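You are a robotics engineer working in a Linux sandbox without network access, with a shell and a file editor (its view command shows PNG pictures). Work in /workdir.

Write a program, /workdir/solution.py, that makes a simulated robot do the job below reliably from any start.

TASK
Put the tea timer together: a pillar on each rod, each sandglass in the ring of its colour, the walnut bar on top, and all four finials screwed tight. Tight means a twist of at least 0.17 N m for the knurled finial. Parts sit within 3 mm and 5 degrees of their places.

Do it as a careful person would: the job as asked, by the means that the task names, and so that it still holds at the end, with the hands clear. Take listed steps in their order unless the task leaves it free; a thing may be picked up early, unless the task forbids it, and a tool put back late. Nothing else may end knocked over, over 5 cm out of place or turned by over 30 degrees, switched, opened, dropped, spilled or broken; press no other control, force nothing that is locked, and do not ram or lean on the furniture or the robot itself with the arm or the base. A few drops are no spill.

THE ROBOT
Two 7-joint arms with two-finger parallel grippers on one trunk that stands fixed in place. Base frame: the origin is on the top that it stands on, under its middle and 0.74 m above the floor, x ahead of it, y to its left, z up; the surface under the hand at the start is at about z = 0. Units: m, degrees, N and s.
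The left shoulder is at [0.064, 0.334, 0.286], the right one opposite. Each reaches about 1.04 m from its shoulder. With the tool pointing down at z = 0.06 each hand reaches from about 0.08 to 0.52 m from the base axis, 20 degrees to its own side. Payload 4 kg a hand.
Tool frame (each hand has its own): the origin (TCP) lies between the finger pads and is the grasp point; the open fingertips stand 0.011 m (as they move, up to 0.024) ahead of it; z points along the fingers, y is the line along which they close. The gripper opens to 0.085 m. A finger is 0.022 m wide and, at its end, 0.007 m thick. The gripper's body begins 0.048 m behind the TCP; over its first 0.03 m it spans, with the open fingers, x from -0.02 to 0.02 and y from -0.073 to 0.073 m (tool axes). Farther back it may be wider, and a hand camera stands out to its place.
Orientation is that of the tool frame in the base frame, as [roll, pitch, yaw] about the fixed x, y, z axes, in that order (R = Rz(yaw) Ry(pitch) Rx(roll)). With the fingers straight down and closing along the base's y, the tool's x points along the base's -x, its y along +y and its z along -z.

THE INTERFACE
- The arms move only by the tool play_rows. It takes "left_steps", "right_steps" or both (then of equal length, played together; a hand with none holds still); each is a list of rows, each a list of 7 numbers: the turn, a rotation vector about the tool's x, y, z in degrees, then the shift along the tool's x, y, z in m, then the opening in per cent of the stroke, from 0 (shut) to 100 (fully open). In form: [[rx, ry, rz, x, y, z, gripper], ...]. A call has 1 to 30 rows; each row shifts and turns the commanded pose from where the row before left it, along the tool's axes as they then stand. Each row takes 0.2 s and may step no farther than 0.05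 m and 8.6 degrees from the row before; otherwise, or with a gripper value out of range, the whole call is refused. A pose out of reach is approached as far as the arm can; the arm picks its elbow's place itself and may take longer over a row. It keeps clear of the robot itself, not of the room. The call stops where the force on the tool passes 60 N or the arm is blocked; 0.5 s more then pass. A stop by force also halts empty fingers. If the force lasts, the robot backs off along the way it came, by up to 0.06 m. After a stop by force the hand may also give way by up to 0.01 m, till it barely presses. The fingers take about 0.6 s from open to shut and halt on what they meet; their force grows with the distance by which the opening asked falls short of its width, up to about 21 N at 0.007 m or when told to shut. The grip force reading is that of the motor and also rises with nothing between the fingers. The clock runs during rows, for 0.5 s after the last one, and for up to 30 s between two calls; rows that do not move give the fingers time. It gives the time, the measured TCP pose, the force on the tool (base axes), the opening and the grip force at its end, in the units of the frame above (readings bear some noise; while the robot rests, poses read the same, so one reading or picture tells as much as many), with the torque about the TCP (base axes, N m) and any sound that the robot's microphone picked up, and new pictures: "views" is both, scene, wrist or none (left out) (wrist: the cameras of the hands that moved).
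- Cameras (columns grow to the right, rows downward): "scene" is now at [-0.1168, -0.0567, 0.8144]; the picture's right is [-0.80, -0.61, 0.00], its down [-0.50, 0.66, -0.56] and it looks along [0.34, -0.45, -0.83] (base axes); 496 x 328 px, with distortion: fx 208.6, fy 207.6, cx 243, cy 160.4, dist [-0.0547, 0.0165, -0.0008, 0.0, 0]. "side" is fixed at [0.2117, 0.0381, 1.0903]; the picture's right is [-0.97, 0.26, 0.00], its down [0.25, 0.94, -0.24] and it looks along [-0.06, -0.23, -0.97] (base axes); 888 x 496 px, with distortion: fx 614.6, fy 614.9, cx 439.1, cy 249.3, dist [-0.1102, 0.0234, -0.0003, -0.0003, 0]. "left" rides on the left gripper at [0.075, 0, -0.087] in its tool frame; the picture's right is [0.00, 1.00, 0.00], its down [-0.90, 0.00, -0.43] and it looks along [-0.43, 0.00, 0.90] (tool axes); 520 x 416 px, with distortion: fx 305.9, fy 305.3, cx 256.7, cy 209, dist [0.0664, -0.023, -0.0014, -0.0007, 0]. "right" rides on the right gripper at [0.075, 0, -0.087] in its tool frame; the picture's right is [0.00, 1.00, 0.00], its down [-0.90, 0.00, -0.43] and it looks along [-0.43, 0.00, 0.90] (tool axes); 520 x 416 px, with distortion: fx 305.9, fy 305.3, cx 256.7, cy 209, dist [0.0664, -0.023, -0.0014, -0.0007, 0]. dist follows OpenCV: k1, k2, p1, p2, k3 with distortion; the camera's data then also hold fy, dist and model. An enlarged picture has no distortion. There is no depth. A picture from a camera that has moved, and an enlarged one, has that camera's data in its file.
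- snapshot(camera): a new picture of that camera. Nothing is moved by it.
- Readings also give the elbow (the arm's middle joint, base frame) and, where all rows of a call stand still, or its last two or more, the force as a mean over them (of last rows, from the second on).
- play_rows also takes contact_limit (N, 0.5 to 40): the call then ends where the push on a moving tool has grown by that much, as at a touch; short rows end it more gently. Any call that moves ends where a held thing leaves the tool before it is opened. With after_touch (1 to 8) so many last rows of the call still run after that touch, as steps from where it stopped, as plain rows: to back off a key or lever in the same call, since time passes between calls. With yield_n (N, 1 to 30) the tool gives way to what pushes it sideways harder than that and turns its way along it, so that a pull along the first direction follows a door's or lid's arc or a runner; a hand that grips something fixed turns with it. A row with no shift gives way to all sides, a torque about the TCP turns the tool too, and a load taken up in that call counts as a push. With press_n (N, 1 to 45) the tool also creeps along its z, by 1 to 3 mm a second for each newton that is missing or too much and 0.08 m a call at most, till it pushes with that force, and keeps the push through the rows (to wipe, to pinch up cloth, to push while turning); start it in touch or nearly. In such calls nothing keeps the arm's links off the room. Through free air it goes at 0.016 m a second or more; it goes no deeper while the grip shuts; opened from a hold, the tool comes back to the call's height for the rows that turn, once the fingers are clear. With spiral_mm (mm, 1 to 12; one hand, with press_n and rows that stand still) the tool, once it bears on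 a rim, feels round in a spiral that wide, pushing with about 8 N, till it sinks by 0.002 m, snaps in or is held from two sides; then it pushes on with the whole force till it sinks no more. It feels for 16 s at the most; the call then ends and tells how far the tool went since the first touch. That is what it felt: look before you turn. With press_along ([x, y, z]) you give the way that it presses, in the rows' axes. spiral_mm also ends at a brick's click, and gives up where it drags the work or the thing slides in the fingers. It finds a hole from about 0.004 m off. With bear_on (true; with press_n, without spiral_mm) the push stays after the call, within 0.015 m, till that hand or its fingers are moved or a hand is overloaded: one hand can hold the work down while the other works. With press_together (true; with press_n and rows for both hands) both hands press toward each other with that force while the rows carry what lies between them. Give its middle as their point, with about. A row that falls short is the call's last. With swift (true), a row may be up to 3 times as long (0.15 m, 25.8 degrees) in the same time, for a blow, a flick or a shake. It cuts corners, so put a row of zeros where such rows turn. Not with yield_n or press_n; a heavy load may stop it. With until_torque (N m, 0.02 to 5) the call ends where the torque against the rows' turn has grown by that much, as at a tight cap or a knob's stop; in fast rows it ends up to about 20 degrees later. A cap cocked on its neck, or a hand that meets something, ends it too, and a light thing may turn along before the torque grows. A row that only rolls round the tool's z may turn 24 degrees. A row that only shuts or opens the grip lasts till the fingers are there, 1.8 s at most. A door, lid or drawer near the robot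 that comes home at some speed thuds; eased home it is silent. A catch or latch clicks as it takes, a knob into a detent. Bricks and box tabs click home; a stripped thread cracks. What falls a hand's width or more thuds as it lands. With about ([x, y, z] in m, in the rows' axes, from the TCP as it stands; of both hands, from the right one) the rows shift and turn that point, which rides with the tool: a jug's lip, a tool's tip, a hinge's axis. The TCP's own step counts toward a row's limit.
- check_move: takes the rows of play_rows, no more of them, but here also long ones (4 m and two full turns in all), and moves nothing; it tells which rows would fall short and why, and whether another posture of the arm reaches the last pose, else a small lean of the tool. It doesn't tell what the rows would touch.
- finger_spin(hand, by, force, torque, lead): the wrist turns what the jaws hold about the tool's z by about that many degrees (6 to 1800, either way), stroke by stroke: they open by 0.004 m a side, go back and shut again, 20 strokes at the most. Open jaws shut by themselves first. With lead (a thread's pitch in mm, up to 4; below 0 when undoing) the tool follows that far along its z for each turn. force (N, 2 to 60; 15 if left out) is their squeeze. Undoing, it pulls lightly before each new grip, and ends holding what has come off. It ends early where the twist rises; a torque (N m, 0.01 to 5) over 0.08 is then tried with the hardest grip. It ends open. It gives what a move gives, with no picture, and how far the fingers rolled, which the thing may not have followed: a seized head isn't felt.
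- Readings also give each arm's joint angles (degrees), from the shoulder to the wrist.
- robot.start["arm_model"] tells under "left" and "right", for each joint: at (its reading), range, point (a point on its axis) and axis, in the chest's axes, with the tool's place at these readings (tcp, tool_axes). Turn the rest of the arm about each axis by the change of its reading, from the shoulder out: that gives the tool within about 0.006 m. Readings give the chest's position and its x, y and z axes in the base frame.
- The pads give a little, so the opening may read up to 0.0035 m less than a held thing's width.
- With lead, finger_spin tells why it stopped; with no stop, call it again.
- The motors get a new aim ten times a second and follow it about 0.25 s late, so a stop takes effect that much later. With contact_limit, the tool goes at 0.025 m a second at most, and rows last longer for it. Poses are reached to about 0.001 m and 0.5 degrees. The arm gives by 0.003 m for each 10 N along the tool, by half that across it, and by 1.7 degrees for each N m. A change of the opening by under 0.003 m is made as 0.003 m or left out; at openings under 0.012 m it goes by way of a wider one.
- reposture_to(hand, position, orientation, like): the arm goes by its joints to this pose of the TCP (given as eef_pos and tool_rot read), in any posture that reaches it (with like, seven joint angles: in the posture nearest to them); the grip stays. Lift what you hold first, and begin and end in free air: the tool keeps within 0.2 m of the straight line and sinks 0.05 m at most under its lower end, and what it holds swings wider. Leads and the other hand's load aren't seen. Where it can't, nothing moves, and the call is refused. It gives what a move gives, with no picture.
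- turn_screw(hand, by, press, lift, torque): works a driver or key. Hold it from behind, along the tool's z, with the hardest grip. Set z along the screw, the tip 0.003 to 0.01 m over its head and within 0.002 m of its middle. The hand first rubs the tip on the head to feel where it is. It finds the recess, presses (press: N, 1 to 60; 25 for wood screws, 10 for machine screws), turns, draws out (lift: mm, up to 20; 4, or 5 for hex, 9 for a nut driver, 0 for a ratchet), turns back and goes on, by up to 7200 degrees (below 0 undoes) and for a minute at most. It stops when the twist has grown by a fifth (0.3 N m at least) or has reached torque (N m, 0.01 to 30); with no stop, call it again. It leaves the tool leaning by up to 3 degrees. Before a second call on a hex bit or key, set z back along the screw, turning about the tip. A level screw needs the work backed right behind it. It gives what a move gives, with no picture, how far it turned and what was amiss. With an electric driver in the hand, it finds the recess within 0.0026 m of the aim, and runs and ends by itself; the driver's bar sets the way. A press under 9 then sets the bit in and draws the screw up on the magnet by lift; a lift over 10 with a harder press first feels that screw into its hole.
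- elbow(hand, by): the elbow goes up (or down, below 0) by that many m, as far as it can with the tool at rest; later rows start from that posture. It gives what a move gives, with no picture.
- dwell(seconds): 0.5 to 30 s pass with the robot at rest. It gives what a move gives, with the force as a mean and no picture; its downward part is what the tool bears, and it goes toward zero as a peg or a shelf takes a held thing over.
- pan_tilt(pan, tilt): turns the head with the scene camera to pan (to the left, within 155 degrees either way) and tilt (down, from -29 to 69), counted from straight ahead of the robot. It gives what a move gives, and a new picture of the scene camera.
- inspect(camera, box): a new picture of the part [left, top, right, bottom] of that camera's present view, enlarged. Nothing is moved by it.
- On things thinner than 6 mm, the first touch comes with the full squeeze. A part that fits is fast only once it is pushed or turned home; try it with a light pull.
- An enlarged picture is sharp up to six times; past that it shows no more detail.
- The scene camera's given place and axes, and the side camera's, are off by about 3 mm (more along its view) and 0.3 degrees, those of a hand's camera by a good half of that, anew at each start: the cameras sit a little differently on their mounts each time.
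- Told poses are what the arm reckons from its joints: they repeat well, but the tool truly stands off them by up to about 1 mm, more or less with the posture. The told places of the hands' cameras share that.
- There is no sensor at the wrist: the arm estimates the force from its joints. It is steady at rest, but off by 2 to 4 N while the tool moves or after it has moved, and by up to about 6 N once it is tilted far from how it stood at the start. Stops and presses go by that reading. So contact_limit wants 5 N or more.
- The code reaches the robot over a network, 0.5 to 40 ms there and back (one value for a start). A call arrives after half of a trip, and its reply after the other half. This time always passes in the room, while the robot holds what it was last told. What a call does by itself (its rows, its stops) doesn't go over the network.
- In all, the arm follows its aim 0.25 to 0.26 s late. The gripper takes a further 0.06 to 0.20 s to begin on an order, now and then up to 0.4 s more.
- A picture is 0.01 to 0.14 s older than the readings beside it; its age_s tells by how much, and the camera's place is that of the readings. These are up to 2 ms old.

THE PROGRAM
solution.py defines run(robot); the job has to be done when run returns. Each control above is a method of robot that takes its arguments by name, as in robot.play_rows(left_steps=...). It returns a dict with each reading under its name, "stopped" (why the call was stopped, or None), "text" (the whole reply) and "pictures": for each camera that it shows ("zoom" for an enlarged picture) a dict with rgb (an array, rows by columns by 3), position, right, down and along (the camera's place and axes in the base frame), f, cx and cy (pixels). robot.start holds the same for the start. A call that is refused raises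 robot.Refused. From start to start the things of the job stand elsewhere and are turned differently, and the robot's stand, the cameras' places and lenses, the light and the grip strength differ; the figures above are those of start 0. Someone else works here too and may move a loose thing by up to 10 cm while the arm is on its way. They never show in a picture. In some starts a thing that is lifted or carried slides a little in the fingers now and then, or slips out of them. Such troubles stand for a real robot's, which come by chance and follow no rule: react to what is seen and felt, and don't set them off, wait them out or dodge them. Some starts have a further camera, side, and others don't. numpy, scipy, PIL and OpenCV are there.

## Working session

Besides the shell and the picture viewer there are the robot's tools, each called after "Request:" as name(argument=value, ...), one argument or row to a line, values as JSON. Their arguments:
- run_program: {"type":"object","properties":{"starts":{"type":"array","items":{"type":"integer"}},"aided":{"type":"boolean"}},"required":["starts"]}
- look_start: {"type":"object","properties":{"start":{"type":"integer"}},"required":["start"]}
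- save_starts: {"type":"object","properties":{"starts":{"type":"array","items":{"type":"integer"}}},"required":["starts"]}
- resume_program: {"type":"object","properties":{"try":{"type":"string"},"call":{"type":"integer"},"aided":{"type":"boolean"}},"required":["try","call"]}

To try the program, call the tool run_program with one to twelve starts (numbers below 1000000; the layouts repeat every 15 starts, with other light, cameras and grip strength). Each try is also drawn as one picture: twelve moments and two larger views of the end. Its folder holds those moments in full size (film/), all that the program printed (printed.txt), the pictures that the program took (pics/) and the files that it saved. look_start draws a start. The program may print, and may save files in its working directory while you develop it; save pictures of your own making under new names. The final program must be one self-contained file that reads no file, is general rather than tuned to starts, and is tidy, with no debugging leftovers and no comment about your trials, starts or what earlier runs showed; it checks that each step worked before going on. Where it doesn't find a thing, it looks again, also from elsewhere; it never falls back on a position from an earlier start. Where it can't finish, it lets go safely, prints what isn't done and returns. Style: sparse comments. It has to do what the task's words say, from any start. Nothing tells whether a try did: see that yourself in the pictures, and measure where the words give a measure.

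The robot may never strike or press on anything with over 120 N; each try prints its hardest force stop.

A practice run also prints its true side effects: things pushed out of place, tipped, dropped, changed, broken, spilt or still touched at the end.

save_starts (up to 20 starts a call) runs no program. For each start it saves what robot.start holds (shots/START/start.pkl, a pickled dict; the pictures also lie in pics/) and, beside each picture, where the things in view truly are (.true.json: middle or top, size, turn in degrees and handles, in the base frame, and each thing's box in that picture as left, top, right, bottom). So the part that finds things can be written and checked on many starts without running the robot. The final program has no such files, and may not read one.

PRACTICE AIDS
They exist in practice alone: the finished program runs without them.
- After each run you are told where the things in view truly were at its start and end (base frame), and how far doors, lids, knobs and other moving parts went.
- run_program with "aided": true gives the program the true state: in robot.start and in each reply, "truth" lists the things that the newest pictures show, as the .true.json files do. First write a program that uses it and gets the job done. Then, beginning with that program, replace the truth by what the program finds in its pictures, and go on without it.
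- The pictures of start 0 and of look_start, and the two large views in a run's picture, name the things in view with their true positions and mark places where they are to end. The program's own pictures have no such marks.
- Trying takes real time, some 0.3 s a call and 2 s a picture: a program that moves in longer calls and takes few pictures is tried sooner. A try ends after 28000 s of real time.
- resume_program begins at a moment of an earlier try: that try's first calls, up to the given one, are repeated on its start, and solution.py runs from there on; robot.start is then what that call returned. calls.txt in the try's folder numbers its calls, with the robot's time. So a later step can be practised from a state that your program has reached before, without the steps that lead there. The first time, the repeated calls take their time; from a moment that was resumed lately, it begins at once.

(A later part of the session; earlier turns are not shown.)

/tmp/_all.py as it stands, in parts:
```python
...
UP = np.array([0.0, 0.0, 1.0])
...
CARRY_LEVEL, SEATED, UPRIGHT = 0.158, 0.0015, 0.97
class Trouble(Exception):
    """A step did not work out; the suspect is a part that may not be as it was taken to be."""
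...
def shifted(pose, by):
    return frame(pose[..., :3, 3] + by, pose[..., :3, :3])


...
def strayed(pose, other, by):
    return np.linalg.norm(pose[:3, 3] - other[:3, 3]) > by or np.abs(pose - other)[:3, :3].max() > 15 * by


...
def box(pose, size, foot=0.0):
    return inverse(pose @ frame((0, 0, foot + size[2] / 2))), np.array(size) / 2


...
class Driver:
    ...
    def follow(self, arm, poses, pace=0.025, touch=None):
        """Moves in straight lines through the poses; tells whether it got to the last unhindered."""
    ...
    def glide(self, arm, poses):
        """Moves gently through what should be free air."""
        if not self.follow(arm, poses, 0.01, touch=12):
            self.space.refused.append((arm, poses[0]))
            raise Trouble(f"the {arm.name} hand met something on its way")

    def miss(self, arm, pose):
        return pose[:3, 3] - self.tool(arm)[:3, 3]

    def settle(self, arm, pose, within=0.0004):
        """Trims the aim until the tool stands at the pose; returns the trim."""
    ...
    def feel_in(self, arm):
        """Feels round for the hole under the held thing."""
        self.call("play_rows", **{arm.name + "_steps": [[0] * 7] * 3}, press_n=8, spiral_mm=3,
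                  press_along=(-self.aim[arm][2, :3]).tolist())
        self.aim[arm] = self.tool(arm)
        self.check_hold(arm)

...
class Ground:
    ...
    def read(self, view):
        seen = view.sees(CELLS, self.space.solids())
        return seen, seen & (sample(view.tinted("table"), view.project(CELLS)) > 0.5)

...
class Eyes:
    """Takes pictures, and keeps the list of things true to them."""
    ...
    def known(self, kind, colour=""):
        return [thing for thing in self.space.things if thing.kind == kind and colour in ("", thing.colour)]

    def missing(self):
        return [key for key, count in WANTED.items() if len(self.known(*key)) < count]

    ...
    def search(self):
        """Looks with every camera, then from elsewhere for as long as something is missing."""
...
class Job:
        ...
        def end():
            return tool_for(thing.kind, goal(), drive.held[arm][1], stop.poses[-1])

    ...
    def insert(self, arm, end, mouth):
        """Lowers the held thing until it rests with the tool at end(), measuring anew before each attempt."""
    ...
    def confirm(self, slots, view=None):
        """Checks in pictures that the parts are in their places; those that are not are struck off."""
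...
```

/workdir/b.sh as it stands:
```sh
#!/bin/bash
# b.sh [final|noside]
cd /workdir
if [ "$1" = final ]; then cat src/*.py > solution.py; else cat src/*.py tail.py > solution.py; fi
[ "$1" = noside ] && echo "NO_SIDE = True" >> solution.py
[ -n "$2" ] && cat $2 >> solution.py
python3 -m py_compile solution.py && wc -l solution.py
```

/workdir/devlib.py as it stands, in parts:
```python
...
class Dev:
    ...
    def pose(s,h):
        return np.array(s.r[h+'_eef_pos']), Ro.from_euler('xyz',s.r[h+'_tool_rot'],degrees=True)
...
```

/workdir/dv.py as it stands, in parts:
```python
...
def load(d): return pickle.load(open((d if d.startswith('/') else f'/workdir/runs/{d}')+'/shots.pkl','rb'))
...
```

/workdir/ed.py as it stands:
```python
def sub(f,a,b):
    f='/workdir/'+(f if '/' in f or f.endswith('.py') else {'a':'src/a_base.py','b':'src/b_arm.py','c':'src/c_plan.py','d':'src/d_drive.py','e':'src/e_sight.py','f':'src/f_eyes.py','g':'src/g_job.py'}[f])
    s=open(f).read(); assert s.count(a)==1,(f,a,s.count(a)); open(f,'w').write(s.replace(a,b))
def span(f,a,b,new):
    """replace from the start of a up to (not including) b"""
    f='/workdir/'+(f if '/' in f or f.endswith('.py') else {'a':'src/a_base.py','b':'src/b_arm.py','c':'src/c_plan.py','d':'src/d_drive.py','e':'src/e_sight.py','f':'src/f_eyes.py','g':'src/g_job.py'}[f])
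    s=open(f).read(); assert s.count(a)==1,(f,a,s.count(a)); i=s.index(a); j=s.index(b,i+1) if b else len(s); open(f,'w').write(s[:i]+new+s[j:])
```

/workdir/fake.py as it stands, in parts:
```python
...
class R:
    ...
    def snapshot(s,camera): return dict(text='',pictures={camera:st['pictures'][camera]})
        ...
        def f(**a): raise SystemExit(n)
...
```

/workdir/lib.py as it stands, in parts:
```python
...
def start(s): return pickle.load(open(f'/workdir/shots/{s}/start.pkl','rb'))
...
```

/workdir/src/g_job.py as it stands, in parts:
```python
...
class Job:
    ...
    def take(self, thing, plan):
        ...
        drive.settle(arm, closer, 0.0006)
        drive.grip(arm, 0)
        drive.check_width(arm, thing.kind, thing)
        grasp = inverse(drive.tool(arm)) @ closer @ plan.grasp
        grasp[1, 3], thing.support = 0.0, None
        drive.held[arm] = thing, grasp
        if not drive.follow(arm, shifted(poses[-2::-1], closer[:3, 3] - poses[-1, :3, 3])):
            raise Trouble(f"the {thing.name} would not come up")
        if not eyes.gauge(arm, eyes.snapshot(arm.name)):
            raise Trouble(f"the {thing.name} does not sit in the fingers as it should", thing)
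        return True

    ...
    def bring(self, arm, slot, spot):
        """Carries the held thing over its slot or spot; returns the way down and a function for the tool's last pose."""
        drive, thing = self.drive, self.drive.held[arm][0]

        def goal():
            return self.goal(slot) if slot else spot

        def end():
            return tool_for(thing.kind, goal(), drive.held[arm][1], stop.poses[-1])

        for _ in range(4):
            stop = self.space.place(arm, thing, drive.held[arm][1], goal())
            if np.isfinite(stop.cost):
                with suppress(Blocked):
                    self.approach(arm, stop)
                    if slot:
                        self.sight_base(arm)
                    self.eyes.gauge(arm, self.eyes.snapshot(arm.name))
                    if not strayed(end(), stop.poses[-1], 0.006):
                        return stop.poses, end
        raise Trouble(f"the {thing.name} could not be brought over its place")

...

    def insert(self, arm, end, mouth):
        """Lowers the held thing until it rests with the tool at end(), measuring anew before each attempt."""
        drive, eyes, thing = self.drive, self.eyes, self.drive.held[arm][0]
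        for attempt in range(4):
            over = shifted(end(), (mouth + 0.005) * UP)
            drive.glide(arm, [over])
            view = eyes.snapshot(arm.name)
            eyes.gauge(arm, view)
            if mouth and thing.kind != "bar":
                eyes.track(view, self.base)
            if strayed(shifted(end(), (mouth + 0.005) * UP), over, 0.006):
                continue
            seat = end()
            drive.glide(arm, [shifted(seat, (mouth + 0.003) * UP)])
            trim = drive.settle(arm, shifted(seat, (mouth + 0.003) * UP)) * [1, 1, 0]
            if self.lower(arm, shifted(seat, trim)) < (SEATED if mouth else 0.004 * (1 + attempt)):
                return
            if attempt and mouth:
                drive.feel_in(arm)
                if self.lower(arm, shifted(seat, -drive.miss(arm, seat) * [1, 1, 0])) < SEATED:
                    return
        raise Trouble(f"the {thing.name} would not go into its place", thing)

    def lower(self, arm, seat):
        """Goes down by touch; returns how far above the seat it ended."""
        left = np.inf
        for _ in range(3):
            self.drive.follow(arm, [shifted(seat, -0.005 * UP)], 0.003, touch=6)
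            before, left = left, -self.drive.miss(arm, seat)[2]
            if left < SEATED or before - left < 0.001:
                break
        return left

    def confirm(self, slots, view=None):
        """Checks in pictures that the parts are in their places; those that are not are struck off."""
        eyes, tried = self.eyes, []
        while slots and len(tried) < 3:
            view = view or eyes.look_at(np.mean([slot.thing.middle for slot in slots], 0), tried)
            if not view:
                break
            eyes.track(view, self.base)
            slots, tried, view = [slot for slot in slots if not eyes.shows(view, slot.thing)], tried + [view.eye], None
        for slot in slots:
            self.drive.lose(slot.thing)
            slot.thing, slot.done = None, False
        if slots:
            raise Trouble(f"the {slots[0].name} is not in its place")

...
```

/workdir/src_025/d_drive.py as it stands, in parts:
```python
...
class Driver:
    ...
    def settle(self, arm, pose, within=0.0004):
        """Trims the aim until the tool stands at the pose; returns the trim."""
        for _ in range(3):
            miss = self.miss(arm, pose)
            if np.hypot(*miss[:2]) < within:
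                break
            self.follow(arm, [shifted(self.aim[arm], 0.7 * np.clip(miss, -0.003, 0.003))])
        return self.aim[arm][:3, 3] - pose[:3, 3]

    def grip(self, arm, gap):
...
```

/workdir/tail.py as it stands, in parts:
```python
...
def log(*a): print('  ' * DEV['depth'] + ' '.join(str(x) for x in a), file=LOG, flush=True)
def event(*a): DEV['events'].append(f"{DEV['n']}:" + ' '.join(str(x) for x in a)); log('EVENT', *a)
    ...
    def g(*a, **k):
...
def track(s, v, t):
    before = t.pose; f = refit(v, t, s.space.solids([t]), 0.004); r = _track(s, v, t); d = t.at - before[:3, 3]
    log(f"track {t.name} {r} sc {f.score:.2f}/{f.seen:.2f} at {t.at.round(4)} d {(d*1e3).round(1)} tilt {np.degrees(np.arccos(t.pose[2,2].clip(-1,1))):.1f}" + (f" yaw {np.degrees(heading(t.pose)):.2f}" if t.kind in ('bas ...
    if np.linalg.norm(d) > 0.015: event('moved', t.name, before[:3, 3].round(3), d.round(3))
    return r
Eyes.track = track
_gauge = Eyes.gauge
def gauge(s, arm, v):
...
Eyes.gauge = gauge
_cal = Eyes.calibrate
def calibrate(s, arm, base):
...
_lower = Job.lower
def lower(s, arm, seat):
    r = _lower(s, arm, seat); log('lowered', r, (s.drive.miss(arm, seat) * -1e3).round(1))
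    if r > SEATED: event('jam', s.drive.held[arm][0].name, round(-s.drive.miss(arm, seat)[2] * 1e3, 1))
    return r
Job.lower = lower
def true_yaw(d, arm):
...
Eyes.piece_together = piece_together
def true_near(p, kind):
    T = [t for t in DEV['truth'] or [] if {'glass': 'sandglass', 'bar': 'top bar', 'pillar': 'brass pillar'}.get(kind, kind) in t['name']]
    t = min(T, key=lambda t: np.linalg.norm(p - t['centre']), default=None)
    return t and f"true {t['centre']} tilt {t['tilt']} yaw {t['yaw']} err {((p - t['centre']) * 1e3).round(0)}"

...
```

View /workdir/pics/a.png

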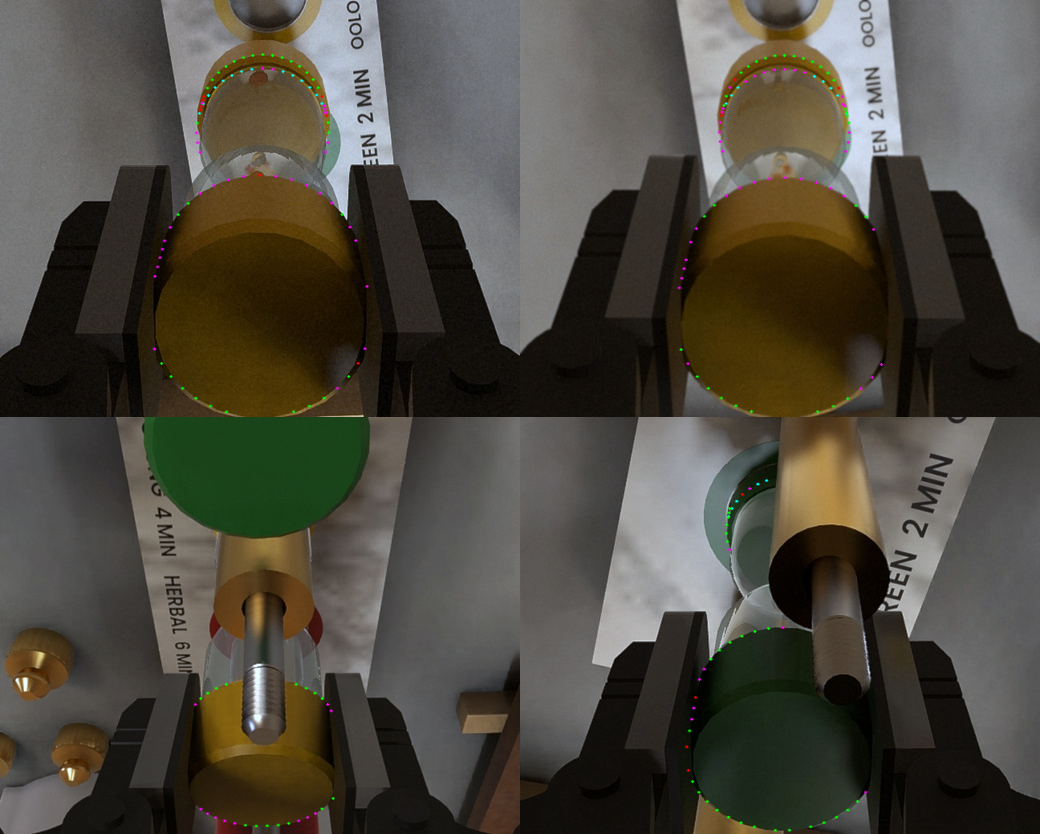

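```bash
cd /workdir && grep -h "lowered" runs/02[2367]_*/log.txt | awk '{printf "%.1f\n", int($2*2000+100.5)/2-50}' | sort -n | uniq -c | tr '\n' ';'; echo; cat x3.py; cat x4.py; cat fake.py; grep -l mounts *.py
```

```text
      2 -4.5;      1 -3.5;      2 -3.0;      5 -2.5;      9 -2.0;     15 -1.5;     30 -1.0;     90 -0.5;     98 0.0;     21 0.5;      8 1.0;      3 1.5;      2 2.0;      5 2.5;      8 3.0;      6 3.5;      6 4.0;      5 4.5;      7 5.0;      1 5.5;      1 23.5;      1 32.5;      1 36.5;      1 41.5;      1 72.0;

# ---- DEV: deliberate drops, to practise finding and picking up fallen parts
CHANCE, MAX_REC, MAX_CH, MAX_T = dict(pillar=.5, glass=.5, bar=.6, finial=.45), 60, 200, 3300
_bring, _advance, _screw, _follow, _recover2 = Job.bring, Job.advance, Job.screw, Driver.follow, Job.recover
DEV.update(drops=[], given_up=[], fails=0)
def rng_of(d):
    if 'rng' not in DEV: DEV['rng'] = np.random.default_rng(int(d.robot.start['pictures']['scene']['rgb'].sum()))
    return DEV['rng']
def drop(d, arm, way, note):
    t = d.held[arm][0]; d.opening[arm] = 100 * (WIDTH[t.kind] + 0.008) / STROKE; g = d.held.pop(arm)
    _follow(d, arm, [shifted(d.aim[arm], way)]); d.held[arm] = g; d.grip(arm, 0); log('EVENT INJECT', t.name, note, d.tool(arm)[:3, 3].round(2))
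    DEV['drops'].append(t.kind[0]); DEV['fails'] = 0; d.check_hold(arm)
def follow(d, arm, poses, *a, **k):
    if DEV['tag'] == 'take' and arm in d.held:
        rng = rng_of(d); DEV['due'] = rng.uniform() < CHANCE[d.held[arm][0].kind] * (0.5 if DEV.get('again') else 1); DEV['again'] = True
        if DEV['due'] and rng.uniform() < 0.3:
            DEV['due'] = False; _follow(d, arm, poses[:-1]); drop(d, arm, (poses[-1] - poses[-2])[:3, 3], 'lift')
    return _follow(d, arm, poses, *a, **k)
def bring(s, arm, slot, spot):
    d, t = s.drive, s.drive.held[arm][0]
    if slot and DEV.get('due'):
        DEV['due'] = False; u = np.clip(rng_of(d).uniform(0, 1.05), 0, 1)
        stop = s.space.place(arm, t, d.held[arm][1], s.goal(slot)); d.make_room(arm, stop.poses)
        path = d.way_to(arm, arm.solve(stop.poses[0])[0])
        if path:
            Q = sweep(path); k = int(u * (len(Q) - 1))
            if k: d.go(arm, [Q[0]] + [q for q in path[1:-1] if np.abs(Q[:k] - q).sum(1).min() < 1e-9] + [Q[k]])
            way = (arm.forward(Q[min(k + 6, len(Q) - 1)])[2] - arm.forward(Q[k])[2])[:3, 3] * [1, 1, 0]
            drop(d, arm, unit(way) * min(np.linalg.norm(way), .06), round(u, 2))
    r = _bring(s, arm, slot, spot)
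    if slot: DEV['again'] = False
    return r
def screw(s, slot): slot.done = True
_loose = Job.loose
def loose(s, kind): return [t for t in _loose(s, kind) if t not in DEV['given_up']]
def recover(s, t):
    DEV['fails'] += 1
    if DEV['fails'] > 7 or DEV['fails'] > 2 and str(t).startswith('no '):
        pending = [x for x in s.slots if not x.done]; L = s.loose(pending[0].kind); bad = [x for x in L if not x.upright] or L[:len(L) == sum(x.kind == pending[0].kind for x in pending)]
        log('EVENT GIVEUP', t); DEV['drops'].append(f"!{DEV['n']}"); DEV['fails'] = 0; s.let_go()
        if pending[0].kind == 'bar': raise KeyError('bar given up')
        key = (bad[0].kind, bad[0].colour) if bad else [k for k in s.eyes.missing() if k[0] == pending[0].kind][0]
        if bad: DEV['given_up'].append(bad[0])
        else: WANTED[key] -= 1
        s.slots.remove([x for x in pending if (x.kind, x.colour) == key][-1]); s.drive.mishap = None
        return
    _recover2(s, t)
def assemble(s):
    s.eyes.search(); s.base = s.eyes.known("base")[0]
    for arm in s.space.arms: s.eyes.calibrate(arm, s.base)
    trouble = None
    try:
        while s.drive.reading['time_s'] < MAX_T:
            try:
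                if trouble: s.recover(trouble); trouble = None
                if not s.advance(): return
            except Trouble as e: trouble = e
    finally: print('DROPS', ' '.join(DEV['drops'])); DEV['events'][:] = []
Job.bring, Job.screw, Job.loose, Job.recover, Job.assemble, Driver.follow = bring, screw, loose, recover, assemble, follow

# ---- DEV: record enlarged pictures of held things; no screwing
_gauge2, _release, _width = Eyes.gauge, Driver.release, Driver.check_width
def zoomed(eyes, arm, t, v, tag):
    old, DEV['tag'] = DEV['tag'], tag
    b = balls_of(t) + [0, 0, 0, 0.008]
    if t.kind != 'bar': eyes.close_up(arm.name, v, np.concatenate([b, b - [0, 0, 0.015, 0]]))
    DEV['tag'] = old
def gauge(s, arm, v):
    DEV['eyes'] = s; zoomed(s, arm, s.drive.held[arm][0], v, 'z' + DEV['tag']); return _gauge2(s, arm, v)
def release(d, arm, gap):
    if arm in d.held: zoomed(DEV['eyes'], arm, d.held[arm][0], DEV['eyes'].snapshot(arm.name), 'zseat')
    _release(d, arm, gap)
def screw(s, slot): slot.done = True
Eyes.gauge, Driver.release, Job.screw = gauge, release, screw
# crude offline smoke test: a robot that only serves the start's pictures and follows rows exactly
import sys,pickle,os
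os.makedirs('/tmp/fk',exist_ok=True); os.chdir('/tmp/fk')
exec(compile(open('/workdir/solution.py').read(),'/workdir/solution.py','exec'))
st=pickle.load(open(f'/workdir/shots/{sys.argv[1]}/start.pkl','rb'))
class R:
    start=st
    class Refused(Exception): pass
    def snapshot(s,camera): return dict(text='',pictures={camera:st['pictures'][camera]})
    def inspect(s,camera,box):
        p=st['pictures'][camera]; K=np.array([[p['f'],0,p['cx']],[0,p['fy'],p['cy']],[0,0,1]]); z=496/(box[2]-box[0])
        N=np.array([[p['f']*z,0,(p['cx']-box[0])*z],[0,p['f']*z,(p['cy']-box[1])*z],[0,0,1]])
        m=cv2.initUndistortRectifyMap(K,np.array(p['dist']),None,N,(496,328),cv2.CV_32FC1)
        q={k:v for k,v in p.items() if k not in('fy','dist')}; q.update(rgb=cv2.remap(p['rgb'],*m,cv2.INTER_CUBIC),f=N[0,0],cx=N[0,2],cy=N[1,2]); return dict(text='',pictures={'zoom':q})
    def __getattr__(s,n):
        def f(**a): raise SystemExit(n)
        return f
run(R())
solution.py
```

```bash
cd /workdir && cat src/c_plan.py
```

```text
# ---------------------------------------------------------------- planning

YAWS = np.radians(np.arange(0, 360, 7.5))
LEANS = np.radians(sorted(range(-180, 180, 10), key=abs))
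PAD_DEPTH = {"pillar": 0.013, "glass": 0.007, "bar": 0.001, "finial": 0.020}
TUCKS = np.radians([(0, 100, 80), (-6, 118, 68), (-15, 105, 90), (12, 92, 76), (28, 70, 82), (-28, 110, 98)])
ARM_GAP = 0.026


def open_gap(kind):
    return WIDTH[kind] + (0.018 if kind == "bar" else 0.012)


def grips(thing):
    """The points at which the thing can be gripped, from the usual one."""
    if thing.kind == "bar":
        return np.outer([0, -0.02, 0.02], [1, 0, 0])
    lower = {"pillar": [-0.03], "glass": [0.004, CAP - HEIGHT["glass"] - 0.004]}.get(thing.kind, [])
    return np.outer([0] + lower * (not thing.upright), UP)


def tucked(yaws_and_rolls):
    """Postures with the hand drawn up near the shoulder."""
    return np.array([(yaw, a, 0, b, 0, c, roll) for a, b, c in TUCKS for yaw, roll in yaws_and_rolls])


def shortfall(value, wanted):
    """A cost that grows as a margin shrinks, and is endless where there is none."""
    return np.where(value > 0, np.maximum(1 - value / wanted, 0) ** 2, np.inf)


def lowest(balls):
    return (balls[..., 2] - balls[..., 3]).min(-1)


def extent(balls, directions):
    return (balls[..., :2] @ directions + balls[..., 3:]).max(-2)


def sweep(postures):
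    """The postures passed on joint moves through the given ones."""
    return np.concatenate([np.linspace(a, b, 2 + int(np.abs(b - a)[:6].max() / 0.04 + abs(b[6] - a[6]) / 0.2))
                           for a, b in zip(postures, postures[1:])])


@dataclass
class Stop:
    """Tool poses from the free air above the things down to a grasp or a set-down."""
    poses: np.ndarray
    cost: float

    def __lt__(self, other):
        return self.cost < other.cost


@dataclass
class Transfer:
    arm: Arm
    grasp: np.ndarray
    pick: Stop
    cost: float


class Space:
    """What the arms must keep clear of: the robot, the things and whatever lies beyond them."""

    def __init__(self, arms, start):
        self.arms = arms
        self.things, self.refused = [], []
        self.trodden = {arm: [] for arm in arms}
        self.clutter = KDTree(np.zeros((0, 3)))
        self.posts = np.concatenate([MAST] + [arm.column for arm in arms])
        self.feet = [cylinder(frame(arm.shoulder * [1, 1, 0]), 0.05, 0.1) for arm in arms] + TRUNK_SOLIDS
        self.robot = np.concatenate([self.posts + [0, 0, 0, 0.02]] + [
            part for arm in arms for part in arm.body(arm.joints(start), hand_balls(STROKE))])
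        self.known = self.robot
        self.random = np.random.default_rng(0)
        self.fence(self.robot, np.zeros((0, 3)))

    def fence(self, balls, edges):
        """Keeps the arms among the balls known to be free of walls, and within those table edges where one may stand."""
        self.known = np.concatenate([self.known, balls])
        around = spokes(32)[0][:, :2].T
        walls = edges[extent(self.posts, edges[:, :2].T) < edges[:, 2] - 0.05].T
        self.normals = np.c_[around, walls[:2]]
        self.bounds = np.r_[extent(self.known, around) + 0.02, np.maximum(walls[2], extent(self.robot, walls[:2]) + 0.005)]

    def other(self, arm):
        return self.arms[1 - self.arms.index(arm)]

    def solids(self, without=()):
        return [solid for thing in self.things if thing not in without for solid in solids_of(thing)]

    @staticmethod
    def thing_gap(balls, solids):
        gap = np.ones(balls.shape[:-2])
        low, high = balls[..., :3].reshape(-1, 3).min(0), balls[..., :3].reshape(-1, 3).max(0)
        for solid in solids:
            middle = -solid[0][:3, 3] @ solid[0][:3, :3]
            if np.linalg.norm(middle - np.clip(middle, low, high)) < np.linalg.norm(solid[1]) + 0.07:
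                gap = np.minimum(gap, (solid_distance(solid, balls[..., :3]) - balls[..., 3]).min(-1))
        return gap

    def clutter_gap(self, balls):
        return (self.clutter.query(balls[..., :3], distance_upper_bound=0.15)[0] - balls[..., 3] - 0.012).min(-1, initial=1)

    def fixture_gap(self, balls):
        return np.minimum(ball_distance(balls, self.posts), self.thing_gap(balls, TRUNK_SOLIDS))

    def robot_gap(self, arm, q, hand):
        """The room left toward the bounds and toward the gaps that the robot keeps to itself."""
        upper, fore, hand = arm.body(q, hand)
        whole = np.concatenate([upper[..., 2:, :], fore, hand], -2)
        own = np.linalg.norm(hand[..., :, None, :3] - upper[..., None, 1:7, :3], axis=-1)
        return np.min([ball_distance(whole, MAST) - 0.008,
                       ball_distance(whole, self.other(arm).column) - 0.021,
                       ball_distance(hand, arm.column) - 0.013,
                       self.thing_gap(hand, TRUNK_SOLIDS),
                       (own - hand[..., 3:] - upper[..., None, 1:7, 3]).min((-1, -2)) - 0.005,
                       (self.bounds - extent(whole, self.normals)).min(-1)], 0)

    def pose_cost(self, arm, poses, gap, solids):
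        """The cost of each row of tool poses."""
        q, slack = arm.solve(poses)
        cost = 3 * shortfall(slack.min(-1) - np.radians(1), np.radians(7))
        cost[np.abs(np.diff(q, axis=-2)).max((-1, -2), initial=0) > np.radians(50)] = np.inf
        for other, pose in self.refused:
            cost[(other is arm) & (np.abs(poses - pose).max((-1, -2)) < 0.03).any(-1)] = np.inf
        live = np.isfinite(cost)
        if not live.any():
            return cost
        q, hand = q[live], hand_balls(gap)
        balls = moved_balls(poses[live], hand)
        room = np.minimum(self.thing_gap(balls, solids + TRUNK_SOLIDS), lowest(balls[..., hand[:, 3] > 0.015, :]))
        extra = 6 * shortfall(np.where(lowest(balls) > 0.0008, room, 0).min(-1) - 0.001, 0.014)
        room = self.robot_gap(arm, q, hand).min(-1)
        extra += 8 * shortfall(room + 0.008, 0.034) + 15 * ramp(room, 0.002, -0.008)
        extra += 12 * shortfall(np.maximum(self.clutter_gap(balls).min(-1) + 0.01, 1e-3), 0.035)
        extra += 6 * shortfall(np.abs(q[..., 5]).min(-1) - np.radians(10), np.radians(20))
        extra += 3 * ramp(ball_distance(np.concatenate(arm.body(q, hand), -2), self.other(arm).raised).min(-1), 0.05, -0.03)
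        extra += 8 * ramp(-np.sign(arm.shoulder[1]) * q[..., 0], 1.7, 2.0).max(-1)
        cost[live] += extra + 0.3 * ramp(q[..., 1], 0.4, 1.4).max(-1) + 0.15 * (q[..., 6] ** 2).max(-1) / np.pi
        return cost

    def stops(self, arm, thing, tools, solids, straight):
        """The way down to each of the tool poses at a thing: upright over the last stretch, else along the tool's axis."""
        gap, load = open_gap(thing.kind), balls_of(thing)
        floor = np.minimum(lowest(moved_balls(tools, hand_balls(gap))), lowest(load))
        rise = np.maximum(CARRY_LEVEL - floor, 0.02)[:, None] * [1, 0.7, 0.4, 0.22, 0]
        back = tools[:, None, :3, 2] / np.minimum(tools[:, None, 2:3, 2], -0.6) * [1, 1, 0]
        stops = [Stop(tool[None], np.inf) for tool in tools]
        steep = np.flatnonzero(tools[:, 2, 2] < -0.48)
        for slant in (0.0, 0.6) if len(steep) else ():
            shifts = (rise[..., None] * UP + slant * np.maximum(rise - straight, 0)[..., None] * back)[steep]
            poses, loads = shifted(tools[steep, None], shifts), moved_balls(frame(shifts), load)
            gaps = self.fixture_gap(loads)
            costs = 3 * shortfall(gaps.min(-1) + np.maximum(0.003 - gaps[:, -1], 0), 0.01)
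            if slant:
                gaps = np.where(rise[steep] > straight, self.thing_gap(loads, solids), 1)
                costs += slant + 3 * shortfall(gaps.min(-1) - 0.006, 0.02)
            for i, way, cost in zip(steep, poses, costs + self.pose_cost(arm, poses, gap, solids)):
                stops[i] = min(stops[i], Stop(way, cost))
        return stops

    @staticmethod
    def spins(kind, pose):
        """The poses of a thing that look the same as this one and can be gripped with the fingers nearly level."""
        if kind == "bar":
            return pose @ frame(rot=turn(2, np.array([0, np.pi])))
        if pose[2, 2] > UPRIGHT:
            return frame(apply(pose, HEIGHT[kind] * UP) - HEIGHT[kind] * UP, turn(2, YAWS))
        across = unit(np.cross(UP, pose[:3, 2]))
        level = frame(pose[:3, 3], np.stack([np.cross(across, pose[:3, 2]), across, pose[:3, 2]], 1))
        ends = [level] + [level @ frame((0, 0, HEIGHT[kind]), turn(1, np.pi))] * (kind == "pillar")
        cant = (WIDTH[kind] / 2 - 0.0055) / (open_gap(kind) / 2 + FINGER)
        return np.concatenate([end @ frame(rot=turn(2, np.add([0, -cant, cant], half))) for end in ends for half in (0, np.pi)])

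    @staticmethod
    def grasp(kind, spin, lean, along):
        """The thing's pose in the tool frame for one way of gripping it."""
        axes, tip = tool_axes(0, lean), fingertips(WIDTH[kind])
        pads = along + (HEIGHT[kind] - PAD_DEPTH[kind]) * UP
        tool = spin @ frame(pads - axes[:, 2] * (tip - 0.019), axes)
        corners = apply(tool, [(x, 0, tip) for x in (-0.011, 0.011)])
        floor = max(lowest(moved_balls(spin, load_balls(kind))) - 0.008 * (kind == "bar"), 0)
        lift = floor + 0.0018 + abs(tool[2, 1]) * (open_gap(kind) / 2 + FINGER) - corners[:, 2].min()
        if lift > 0:
            share, up = 0.5 + 0.5 * min(abs(tool[2, 0]) / 0.85, 1), unit(UP - tool[2, 1] * tool[:3, 1])
            miss = apply(spin, pads) - corners[np.argsort(corners[:, 2])].T @ [share, 1 - share]
            tool = shifted(tool, miss + (lift / up[2] - miss @ up) * up)
        return inverse(tool) @ spin

    def picks(self, thing, lean, along):
        """For each arm and grasp, the best way to take the thing."""
        spins, solids = self.spins(thing.kind, thing.pose), self.solids([thing])
        grasps = np.array([self.grasp(thing.kind, spin, lean, along) for spin in spins[:1 if thing.upright else None]])
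        palm = np.array([ball for ball in hand_balls(WIDTH[thing.kind]) if ball[3] > 0.015])
        gaps = ball_distance(moved_balls(grasps, load_balls(thing.kind)), palm)
        for arm in self.arms:
            stops = self.stops(arm, thing, spins @ inverse(grasps), solids, 0.04 if thing.kind == "pillar" else 0.02)
            for grasp, gap, stop in zip(grasps, gaps, [min(stops)] if thing.upright else stops):
                if gap > 0.003:
                    yield Transfer(arm, grasp, stop, stop.cost + 3 * (abs(stop.poses[0, 2, 1]) > 0.05))

    def place(self, arm, thing, grasp, goal):
        """The best way to set a held thing down at the goal."""
        tools = self.spins(thing.kind, goal) @ inverse(grasp)
        lifts = np.clip(0.001 - lowest(moved_balls(tools, hand_balls(open_gap(thing.kind)))), 0, 0.004)
        stops = self.stops(arm, replace(thing, pose=goal), shifted(tools, np.outer(lifts, UP)), self.solids([thing]), 1.0)
        return min(Stop(stop.poses, stop.cost + 3000 * lift) for stop, lift in zip(stops, lifts))

    def transfers(self, thing, goals, limit=np.inf):
        """For each goal, the cheapest way to bring the thing there in one grip, or None."""
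        best, bars = [None] * len(goals), np.full(len(goals), limit, float)
        for lean in LEANS:
            for along in grips(thing):
                price = 0.3 * (lean != 0) + 25 * np.abs(along).sum() + (lean / np.radians(25 if thing.upright else 60)) ** 2
                for pick in self.picks(thing, lean, along) if price < bars.max(initial=0) else []:
                    for i in np.flatnonzero(price + pick.cost < bars):
                        cost = price + pick.cost + self.place(pick.arm, thing, pick.grasp, goals[i]).cost
                        if cost < bars[i]:
                            best[i], bars[i] = replace(pick, cost=cost), cost
        return best

    @staticmethod
    def pushers(height):
        """Pairs of poses of the shut hand over the floor: clear of a face of that height at x = 0, and with its tips on it."""
        leans = np.radians([0, -12, 12, -25, 25, -40, 40])
        axes = turn(1, leans)[:, None, None] @ turn(0, leans)[:, None] @ tool_axes(YAWS[::12])
        tools = frame(-fingertips(0) * axes[..., 2], axes).reshape(-1, 4, 4)
        tools = shifted(tools, np.outer(0.0025 - lowest(moved_balls(tools, hand_balls(0))), UP))
        x, _, z, radius = moved_balls(tools, hand_balls(0)).T
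        fronts = np.stack([np.where(z - radius < height, x + radius, -1).max(0) + 0.007,
                           np.where(z < 0.013, x + radius, -1).max(0)], 1)
        return shifted(tools[:, None], fronts[..., None] * [-1, 0, 0])[np.ptp(fronts, axis=1) < 0.04]

    def shoves(self, thing):
        """Ways to push a thing aside with the shut fingers: the arm, the hand's poses and the thing's shift."""
        balls, solids = balls_of(thing), self.solids([thing])
        axis, pushers = thing.pose[:3, 2 * (thing.kind != "bar")], self.pushers(2 * balls[0, 3])
        for angle in np.arctan2(axis[1], axis[0]) + YAWS[::3 if thing.kind == "finial" else 12]:
            way, across, _ = turn(2, angle).T
            rear = thing.middle - (extent(balls, -way[:2, None])[0] + thing.middle @ way) * way
            tools = frame((*rear[:2], max(lowest(balls), 0)), turn(2, angle)) @ np.repeat(pushers, [3, 4], axis=1)
            side = max(np.ptp(balls[:, :3] @ across) / 2, 0.006)
            tools = np.concatenate([shifted(tools, off * across) for off in (0, -side, side)])
            prices = 4 * (1 + tools[:, 0, 2, 2]) + np.repeat([0, 100 * side, 100 * side], len(pushers))
            for length in (0.025, 0.05, 0.1, 0.15, 0.2):
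                gaps = self.thing_gap(balls + np.linspace(0, length * np.r_[way, 0], 15)[:, None], solids + self.feet)
                if gaps.min() < min(gaps[0], 0) - 0.003:
                    break
                poses = shifted(tools, [CARRY_LEVEL * UP, 0.08 * UP, *np.linspace(0, length * way, 5)])
                costs = np.array([self.pose_cost(arm, poses, 0.0, solids) for arm in self.arms]) + prices
                k, i = np.unravel_index(costs.argmin(), costs.shape)
                if not np.isfinite(costs[k, i]):
                    break
                yield self.arms[k], Stop(poses[i], costs[k, i] + 20 * length), length * way
                live = np.isfinite(costs).any(0)
                tools, prices = tools[live], prices[live]

    @staticmethod
    def rolls(arm, points, angles):
        """Upright tool poses at the points, with the wrist's last joint at each of the angles."""
        out = points - arm.shoulder
        return frame(points[..., None, :], tool_axes(np.arctan2(out[..., 1], out[..., 0])[..., None] - angles))

    def wrenches(self, arm, finial):
        """The way down to a finial on its rod, and the angle through which the hand can turn it at a time."""
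        grasp, step = self.grasp("finial", frame(), 0.0, 0.0), np.radians(10)
        tools = self.rolls(arm, finial.at + inverse(grasp)[:3, 3], np.arange(-12, 13) * step)
        solids = self.solids([finial] + [thing for thing in self.things if thing.kind == "bar"])
        costs = self.pose_cost(arm, shifted(tools[:, None], [0.05 * UP, -0.005 * UP]), open_gap("finial"), solids)
        spans = [(costs[i:i + n + 1].max() + 30 / n, i, n) for n in range(5, 17) for i in range(len(costs) - n)]
        cost, first, count = min(spans)
        return Stop(shifted(tools[first], [0.05 * UP, 0 * UP]), cost), count * step

    def lookouts(self, arm, point, mount):
        """Tool poses, the best first, from which the hand's camera has the point before it."""
        leans, reaches = np.radians([0, -17, 20, -35, 35, -55]), np.array([0.3, 0.37, 0.46])
        yaw, lean, reach = [values.ravel() for values in np.meshgrid(YAWS[::4], leans, reaches)]
        axes = tool_axes(yaw, lean)
        ahead = apply(mount, reach[:, None] * unit(np.array([0, -0.15, 1])))
        poses = frame(point - (axes @ ahead[..., None])[..., 0], axes)
        sights = balls_along((poses @ mount)[:, :3, 3], np.broadcast_to(point, (len(poses), 3)), 0.01, 12)
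        costs = self.pose_cost(arm, poses[:, None], STROKE, self.solids()) + 4 * reach + lean ** 2
        costs += 3 * (self.fixture_gap(sights[:, :-1]) < 0)
        costs[lowest(moved_balls(poses, hand_balls(STROKE))) < CARRY_LEVEL] = np.inf
        return [Stop(poses[i:i + 1], costs[i]) for i in np.argsort(costs) if np.isfinite(costs[i])]

    def margins(self, arm, q, hand, solids, others):
        """For each posture, the room toward the robot, the things, the clutter, the other arm and the ground."""
        body = arm.body(q, hand)
        return np.stack([self.robot_gap(arm, q, hand), self.thing_gap(body[2], solids) - 0.005, self.clutter_gap(body[2]),
                         ball_distance(np.concatenate(body, -2)[..., 1:, :], others) - ARM_GAP,
                         lowest(body[2]) - CARRY_LEVEL + 0.025], -1)

    def route(self, arm, start, end, hand, solids, others):
        """Postures that lead from start to end with room to spare, or None."""
        ends = np.array([start, end])
        at_ends = self.margins(arm, ends, hand, solids, others) - 0.002
        if at_ends[1, 3] < -0.007:
            return None

        def clear(q, wanted):
            away = np.abs(q[:, None] - ends)[..., :6].max(-1)
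            needed = np.minimum((at_ends + 0.08 * away[..., None]).min(1), wanted)
            return (self.margins(arm, q, hand, solids, others) >= needed).all(-1)

        def linked(a, b, wanted):
            q = sweep([a, b])
            return clear(q[::4], wanted).all() and clear(q, wanted).all()

        spread = np.array([0.3, 0.3, 0, 0.35, 0.12, 0.3, 0.9]) * np.linspace(0.15, 1.8, 700)[:, None]
        hubs = np.array([*self.trodden[arm][:-9:-1], *tucked(np.linspace(start, end, 3)[:, [0, 6]])])
        for wanted in (0.012, 0.002, np.array([0.002, 0.002, -0.02, 0.002, 0.002])):
            if linked(start, end, wanted):
                return [start, end]
            vias = start + self.random.uniform(size=(700, 1)) * (end - start) + self.random.normal(size=(700, 7)) * spread
            vias = vias[(arm.slack(vias) > 0.02) & (arm.forward(vias)[2][:, 2, 2] < -0.45)]
            vias, trees = vias[clear(vias, wanted)], [[[start]], [[end]]]
            for via in [*vias[:25], *hubs[clear(hubs, wanted)], *vias[25:110]]:
                branches = []
                for tree in trees:
                    nearest = sorted(tree[1:], key=lambda branch: np.abs(branch[-1] - via).sum())[:2]
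                    branch = next((b for b in tree[:1] + nearest if linked(b[-1], via, wanted)), None)
                    if branch:
                        branches.append(branch)
                        tree.append(branch + [via])
                if len(branches) == 2:
                    return branches[0] + [via] + branches[1][::-1]
        return None

    def parkings(self, arm, now, hand, avoid, spare):
        """Postures that leave room for the balls to avoid, and if possible for the spare ones; the best first."""
        q = tucked([(yaw, roll) for yaw in np.radians(np.arange(-130, 131, 10)) for roll in (np.clip(now[6], -2.3, 2.3), 0)])
        room = self.robot_gap(arm, q, hand)
        q, room = q[room > 0.003], room[room > 0.003]
        bodies = np.concatenate(arm.body(q, hand), -2)[:, 2:]
        cost = 2 * shortfall(room, 0.04) + 0.3 * np.abs(q - now).max(-1)
        cost += 8 * shortfall(np.array([ball_distance(body, avoid) for body in bodies]) - ARM_GAP, 0.06)
        cost += 4 * ramp(np.array([ball_distance(body, spare) for body in bodies]), 0.07, -0.07)
        return [q[i] for i in np.argsort(cost)[:5] if np.isfinite(cost[i])]
```

```bash
cd /workdir && python3 - <<'E'
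from ed import *
sub('g','if not eyes.gauge(arm, eyes.snapshot(arm.name)):','if not eyes.gauge(arm):')
sub('g','self.eyes.gauge(arm, self.eyes.snapshot(arm.name))','self.eyes.gauge(arm)')
span('g','    def insert(self','    def confirm(self','''    def insert(self, arm, end, mouth):
        """Lowers the held thing until it rests with the tool at end(), measuring anew before each attempt."""
        drive, eyes, thing = self.drive, self.eyes, self.drive.held[arm][0]
        for attempt in range(5):
            over = shifted(end(), (mouth + 0.005) * UP)
            drive.glide(arm, [over])
            if mouth and thing.kind != "bar":
                eyes.track(eyes.snapshot(arm.name), self.base)
            eyes.gauge(arm)
            if strayed(shifted(end(), (mouth + 0.005) * UP), over, 0.006):
                continue
            over = shifted(end(), (mouth + 0.003) * UP)
            drive.glide(arm, [over])
            drive.settle(arm, over)
            if self.lower(arm, end) < (SEATED if mouth else 0.004 * (1 + attempt)):
                return
            if attempt and mouth:
                drive.feel_in(arm)
                if self.lower(arm, end) < SEATED:
                    return
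        raise Trouble(f"the {thing.name} would not go into its place", thing)

    def lower(self, arm, end):
        """Goes straight down by touch; returns how far above its seat the held thing is then seen to be."""
        drive, left = self.drive, np.inf
        for _ in range(3):
            drive.follow(arm, [shifted(drive.aim[arm], ((end() - drive.aim[arm])[2, 3] - 0.005) * UP)], 0.003, touch=6)
            before, left = left, -drive.miss(arm, end())[2]
            if left < SEATED or before - left < 0.001:
                break
        self.eyes.gauge(arm)
        return -drive.miss(arm, end())[2]

''')
sub('d','''        """Trims the aim until the tool stands at the pose; returns the trim."""''','''        """Trims the aim until the tool stands at the pose."""''')
sub('d','''            self.follow(arm, [shifted(self.aim[arm], 0.7 * np.clip(miss, -0.003, 0.003))])
        return self.aim[arm][:3, 3] - pose[:3, 3]
''','''            self.follow(arm, [shifted(self.aim[arm], 0.7 * np.clip(miss, -0.003, 0.003))])
''')
span('tail.py','_gauge = Eyes.gauge','_cal = Eyes.calibrate','''_gauge, _in_fingers = Eyes.gauge, in_fingers
def in_fingers(*a):
    DEV['held'] = _in_fingers(*a); return DEV['held']
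def gauge(s, arm):
    t, g0 = s.drive.held[arm]; r = _gauge(s, arm); g = s.drive.held[arm][1]; f = DEV['held']
    d = (g - g0)[:3, 3] * 1e3; rot = np.degrees(Rotation.from_matrix(g[:3, :3] @ g0[:3, :3].T).as_rotvec())
    log(f"gauge {t.name} {r} sc {f.score:.2f}/{f.seen:.2f} foot {(g[:3,3]*1e3).round(1)} d {d.round(1)} rot {rot.round(1)}", true_near(t.middle, t.kind, 1))
    if np.linalg.norm(d) > 2.5 or np.abs(rot).max() > 3 or not r: event('gauge', t.name, r, d.round(1), rot.round(0))
    return r
Eyes.gauge = gauge
''')
span('tail.py','def lower(s, arm, seat):','Job.lower = lower','''def lower(s, arm, end):
    r = _lower(s, arm, end); log('lowered', r, s.drive.held[arm][0].kind, (s.drive.miss(arm, end()) * -1e3).round(1))
    if r > SEATED: event('jam', s.drive.held[arm][0].name, round(r * 1e3, 1))
    return r
''')
sub('tail.py','def true_near(p, kind):','def true_near(p, kind, digits=0):')
sub('tail.py',"""err {((p - t['centre']) * 1e3).round(0)}""","""err {((p - t['centre']) * 1e3).round(digits)}""")
E
cat > x4.py <<'E'

# ---- DEV: no screwing
def screw(s, slot): slot.done = True
Job.screw = screw
E
grep -n "settle(" src/*.py; ./b.sh dev x4.py && python3 fake.py 0; python3 fake.py 1 ; grep -c NEW /tmp/fk/log.txt; grep missing /tmp/fk/log.txt
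```

```text
src/d_drive.py:100:    def settle(self, arm, pose, within=0.0004):
src/g_job.py:224:        drive.settle(arm, closer, 0.0006)
src/g_job.py:310:            drive.settle(arm, over)
src/g_job.py:366:        drive.settle(arm, pose)
2274 solution.py
calls 13 cpu 14 

calls 13 cpu 29 

14
  missing [('glass', 'green')] clutter 64 [16.5s]
  missing [('glass', 'green')] clutter 634 [8.0s]
  missing [('glass', 'green')] clutter 2303 [2.0s]
  missing [('glass', 'green')] clutter 2303 [1.8s]reposture_to
reposture_to
```

```bash
cd /workdir && ls shots | tr '\n' ' '; cat > t43.py <<'E'
# initial detection from the start's pictures: python3 t43.py srcdir
import sys,pickle,os,glob
exec(compile(''.join(open(f).read() for f in sorted(glob.glob(f'/workdir/{sys.argv[1]}/*.py'))),'x','exec'))
class R:
    class Refused(Exception): pass
    def snapshot(s,camera): return dict(text='',pictures={camera:s.start['pictures'][camera]})
    def inspect(s,camera,box):
        p=s.start['pictures'][camera]; K=np.array([[p['f'],0,p['cx']],[0,p['fy'],p['cy']],[0,0,1]]); z=496/(box[2]-box[0])
        N=np.array([[p['f']*z,0,(p['cx']-box[0])*z],[0,p['f']*z,(p['cy']-box[1])*z],[0,0,1]])
        m=cv2.initUndistortRectifyMap(K,np.array(p['dist']),None,N,(496,328),cv2.CV_32FC1)
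        q={k:v for k,v in p.items() if k not in('fy','dist')}; q.update(rgb=cv2.remap(p['rgb'],*m,cv2.INTER_CUBIC),f=N[0,0],cx=N[0,2],cy=N[1,2]); return dict(text='',pictures={'zoom':q})
    def __getattr__(s,n):
        def f(**a): raise KeyError(n)
        return f
for n in sorted(map(int,os.listdir('/workdir/shots'))):
    r=R(); r.start=pickle.load(open(f'/workdir/shots/{n}/start.pkl','rb')); j=Job(r)
    try: j.eyes.search()
    except KeyError: pass
    print(n,j.eyes.missing(),[round(min([t.score for t in j.eyes.known(k)],default=0),2) for k in('glass','finial')],flush=True)
E
export OMP_NUM_THREADS=1 OPENBLAS_NUM_THREADS=1; nohup sh -c "python3 t43.py src > /tmp/det_new.txt; python3 t43.py src_025 > /tmp/det_old.txt" > /dev/null 2>&1 &
```

```text
0 1 10 11 12 13 14 2 3 4 5 6 7 8 9 
```

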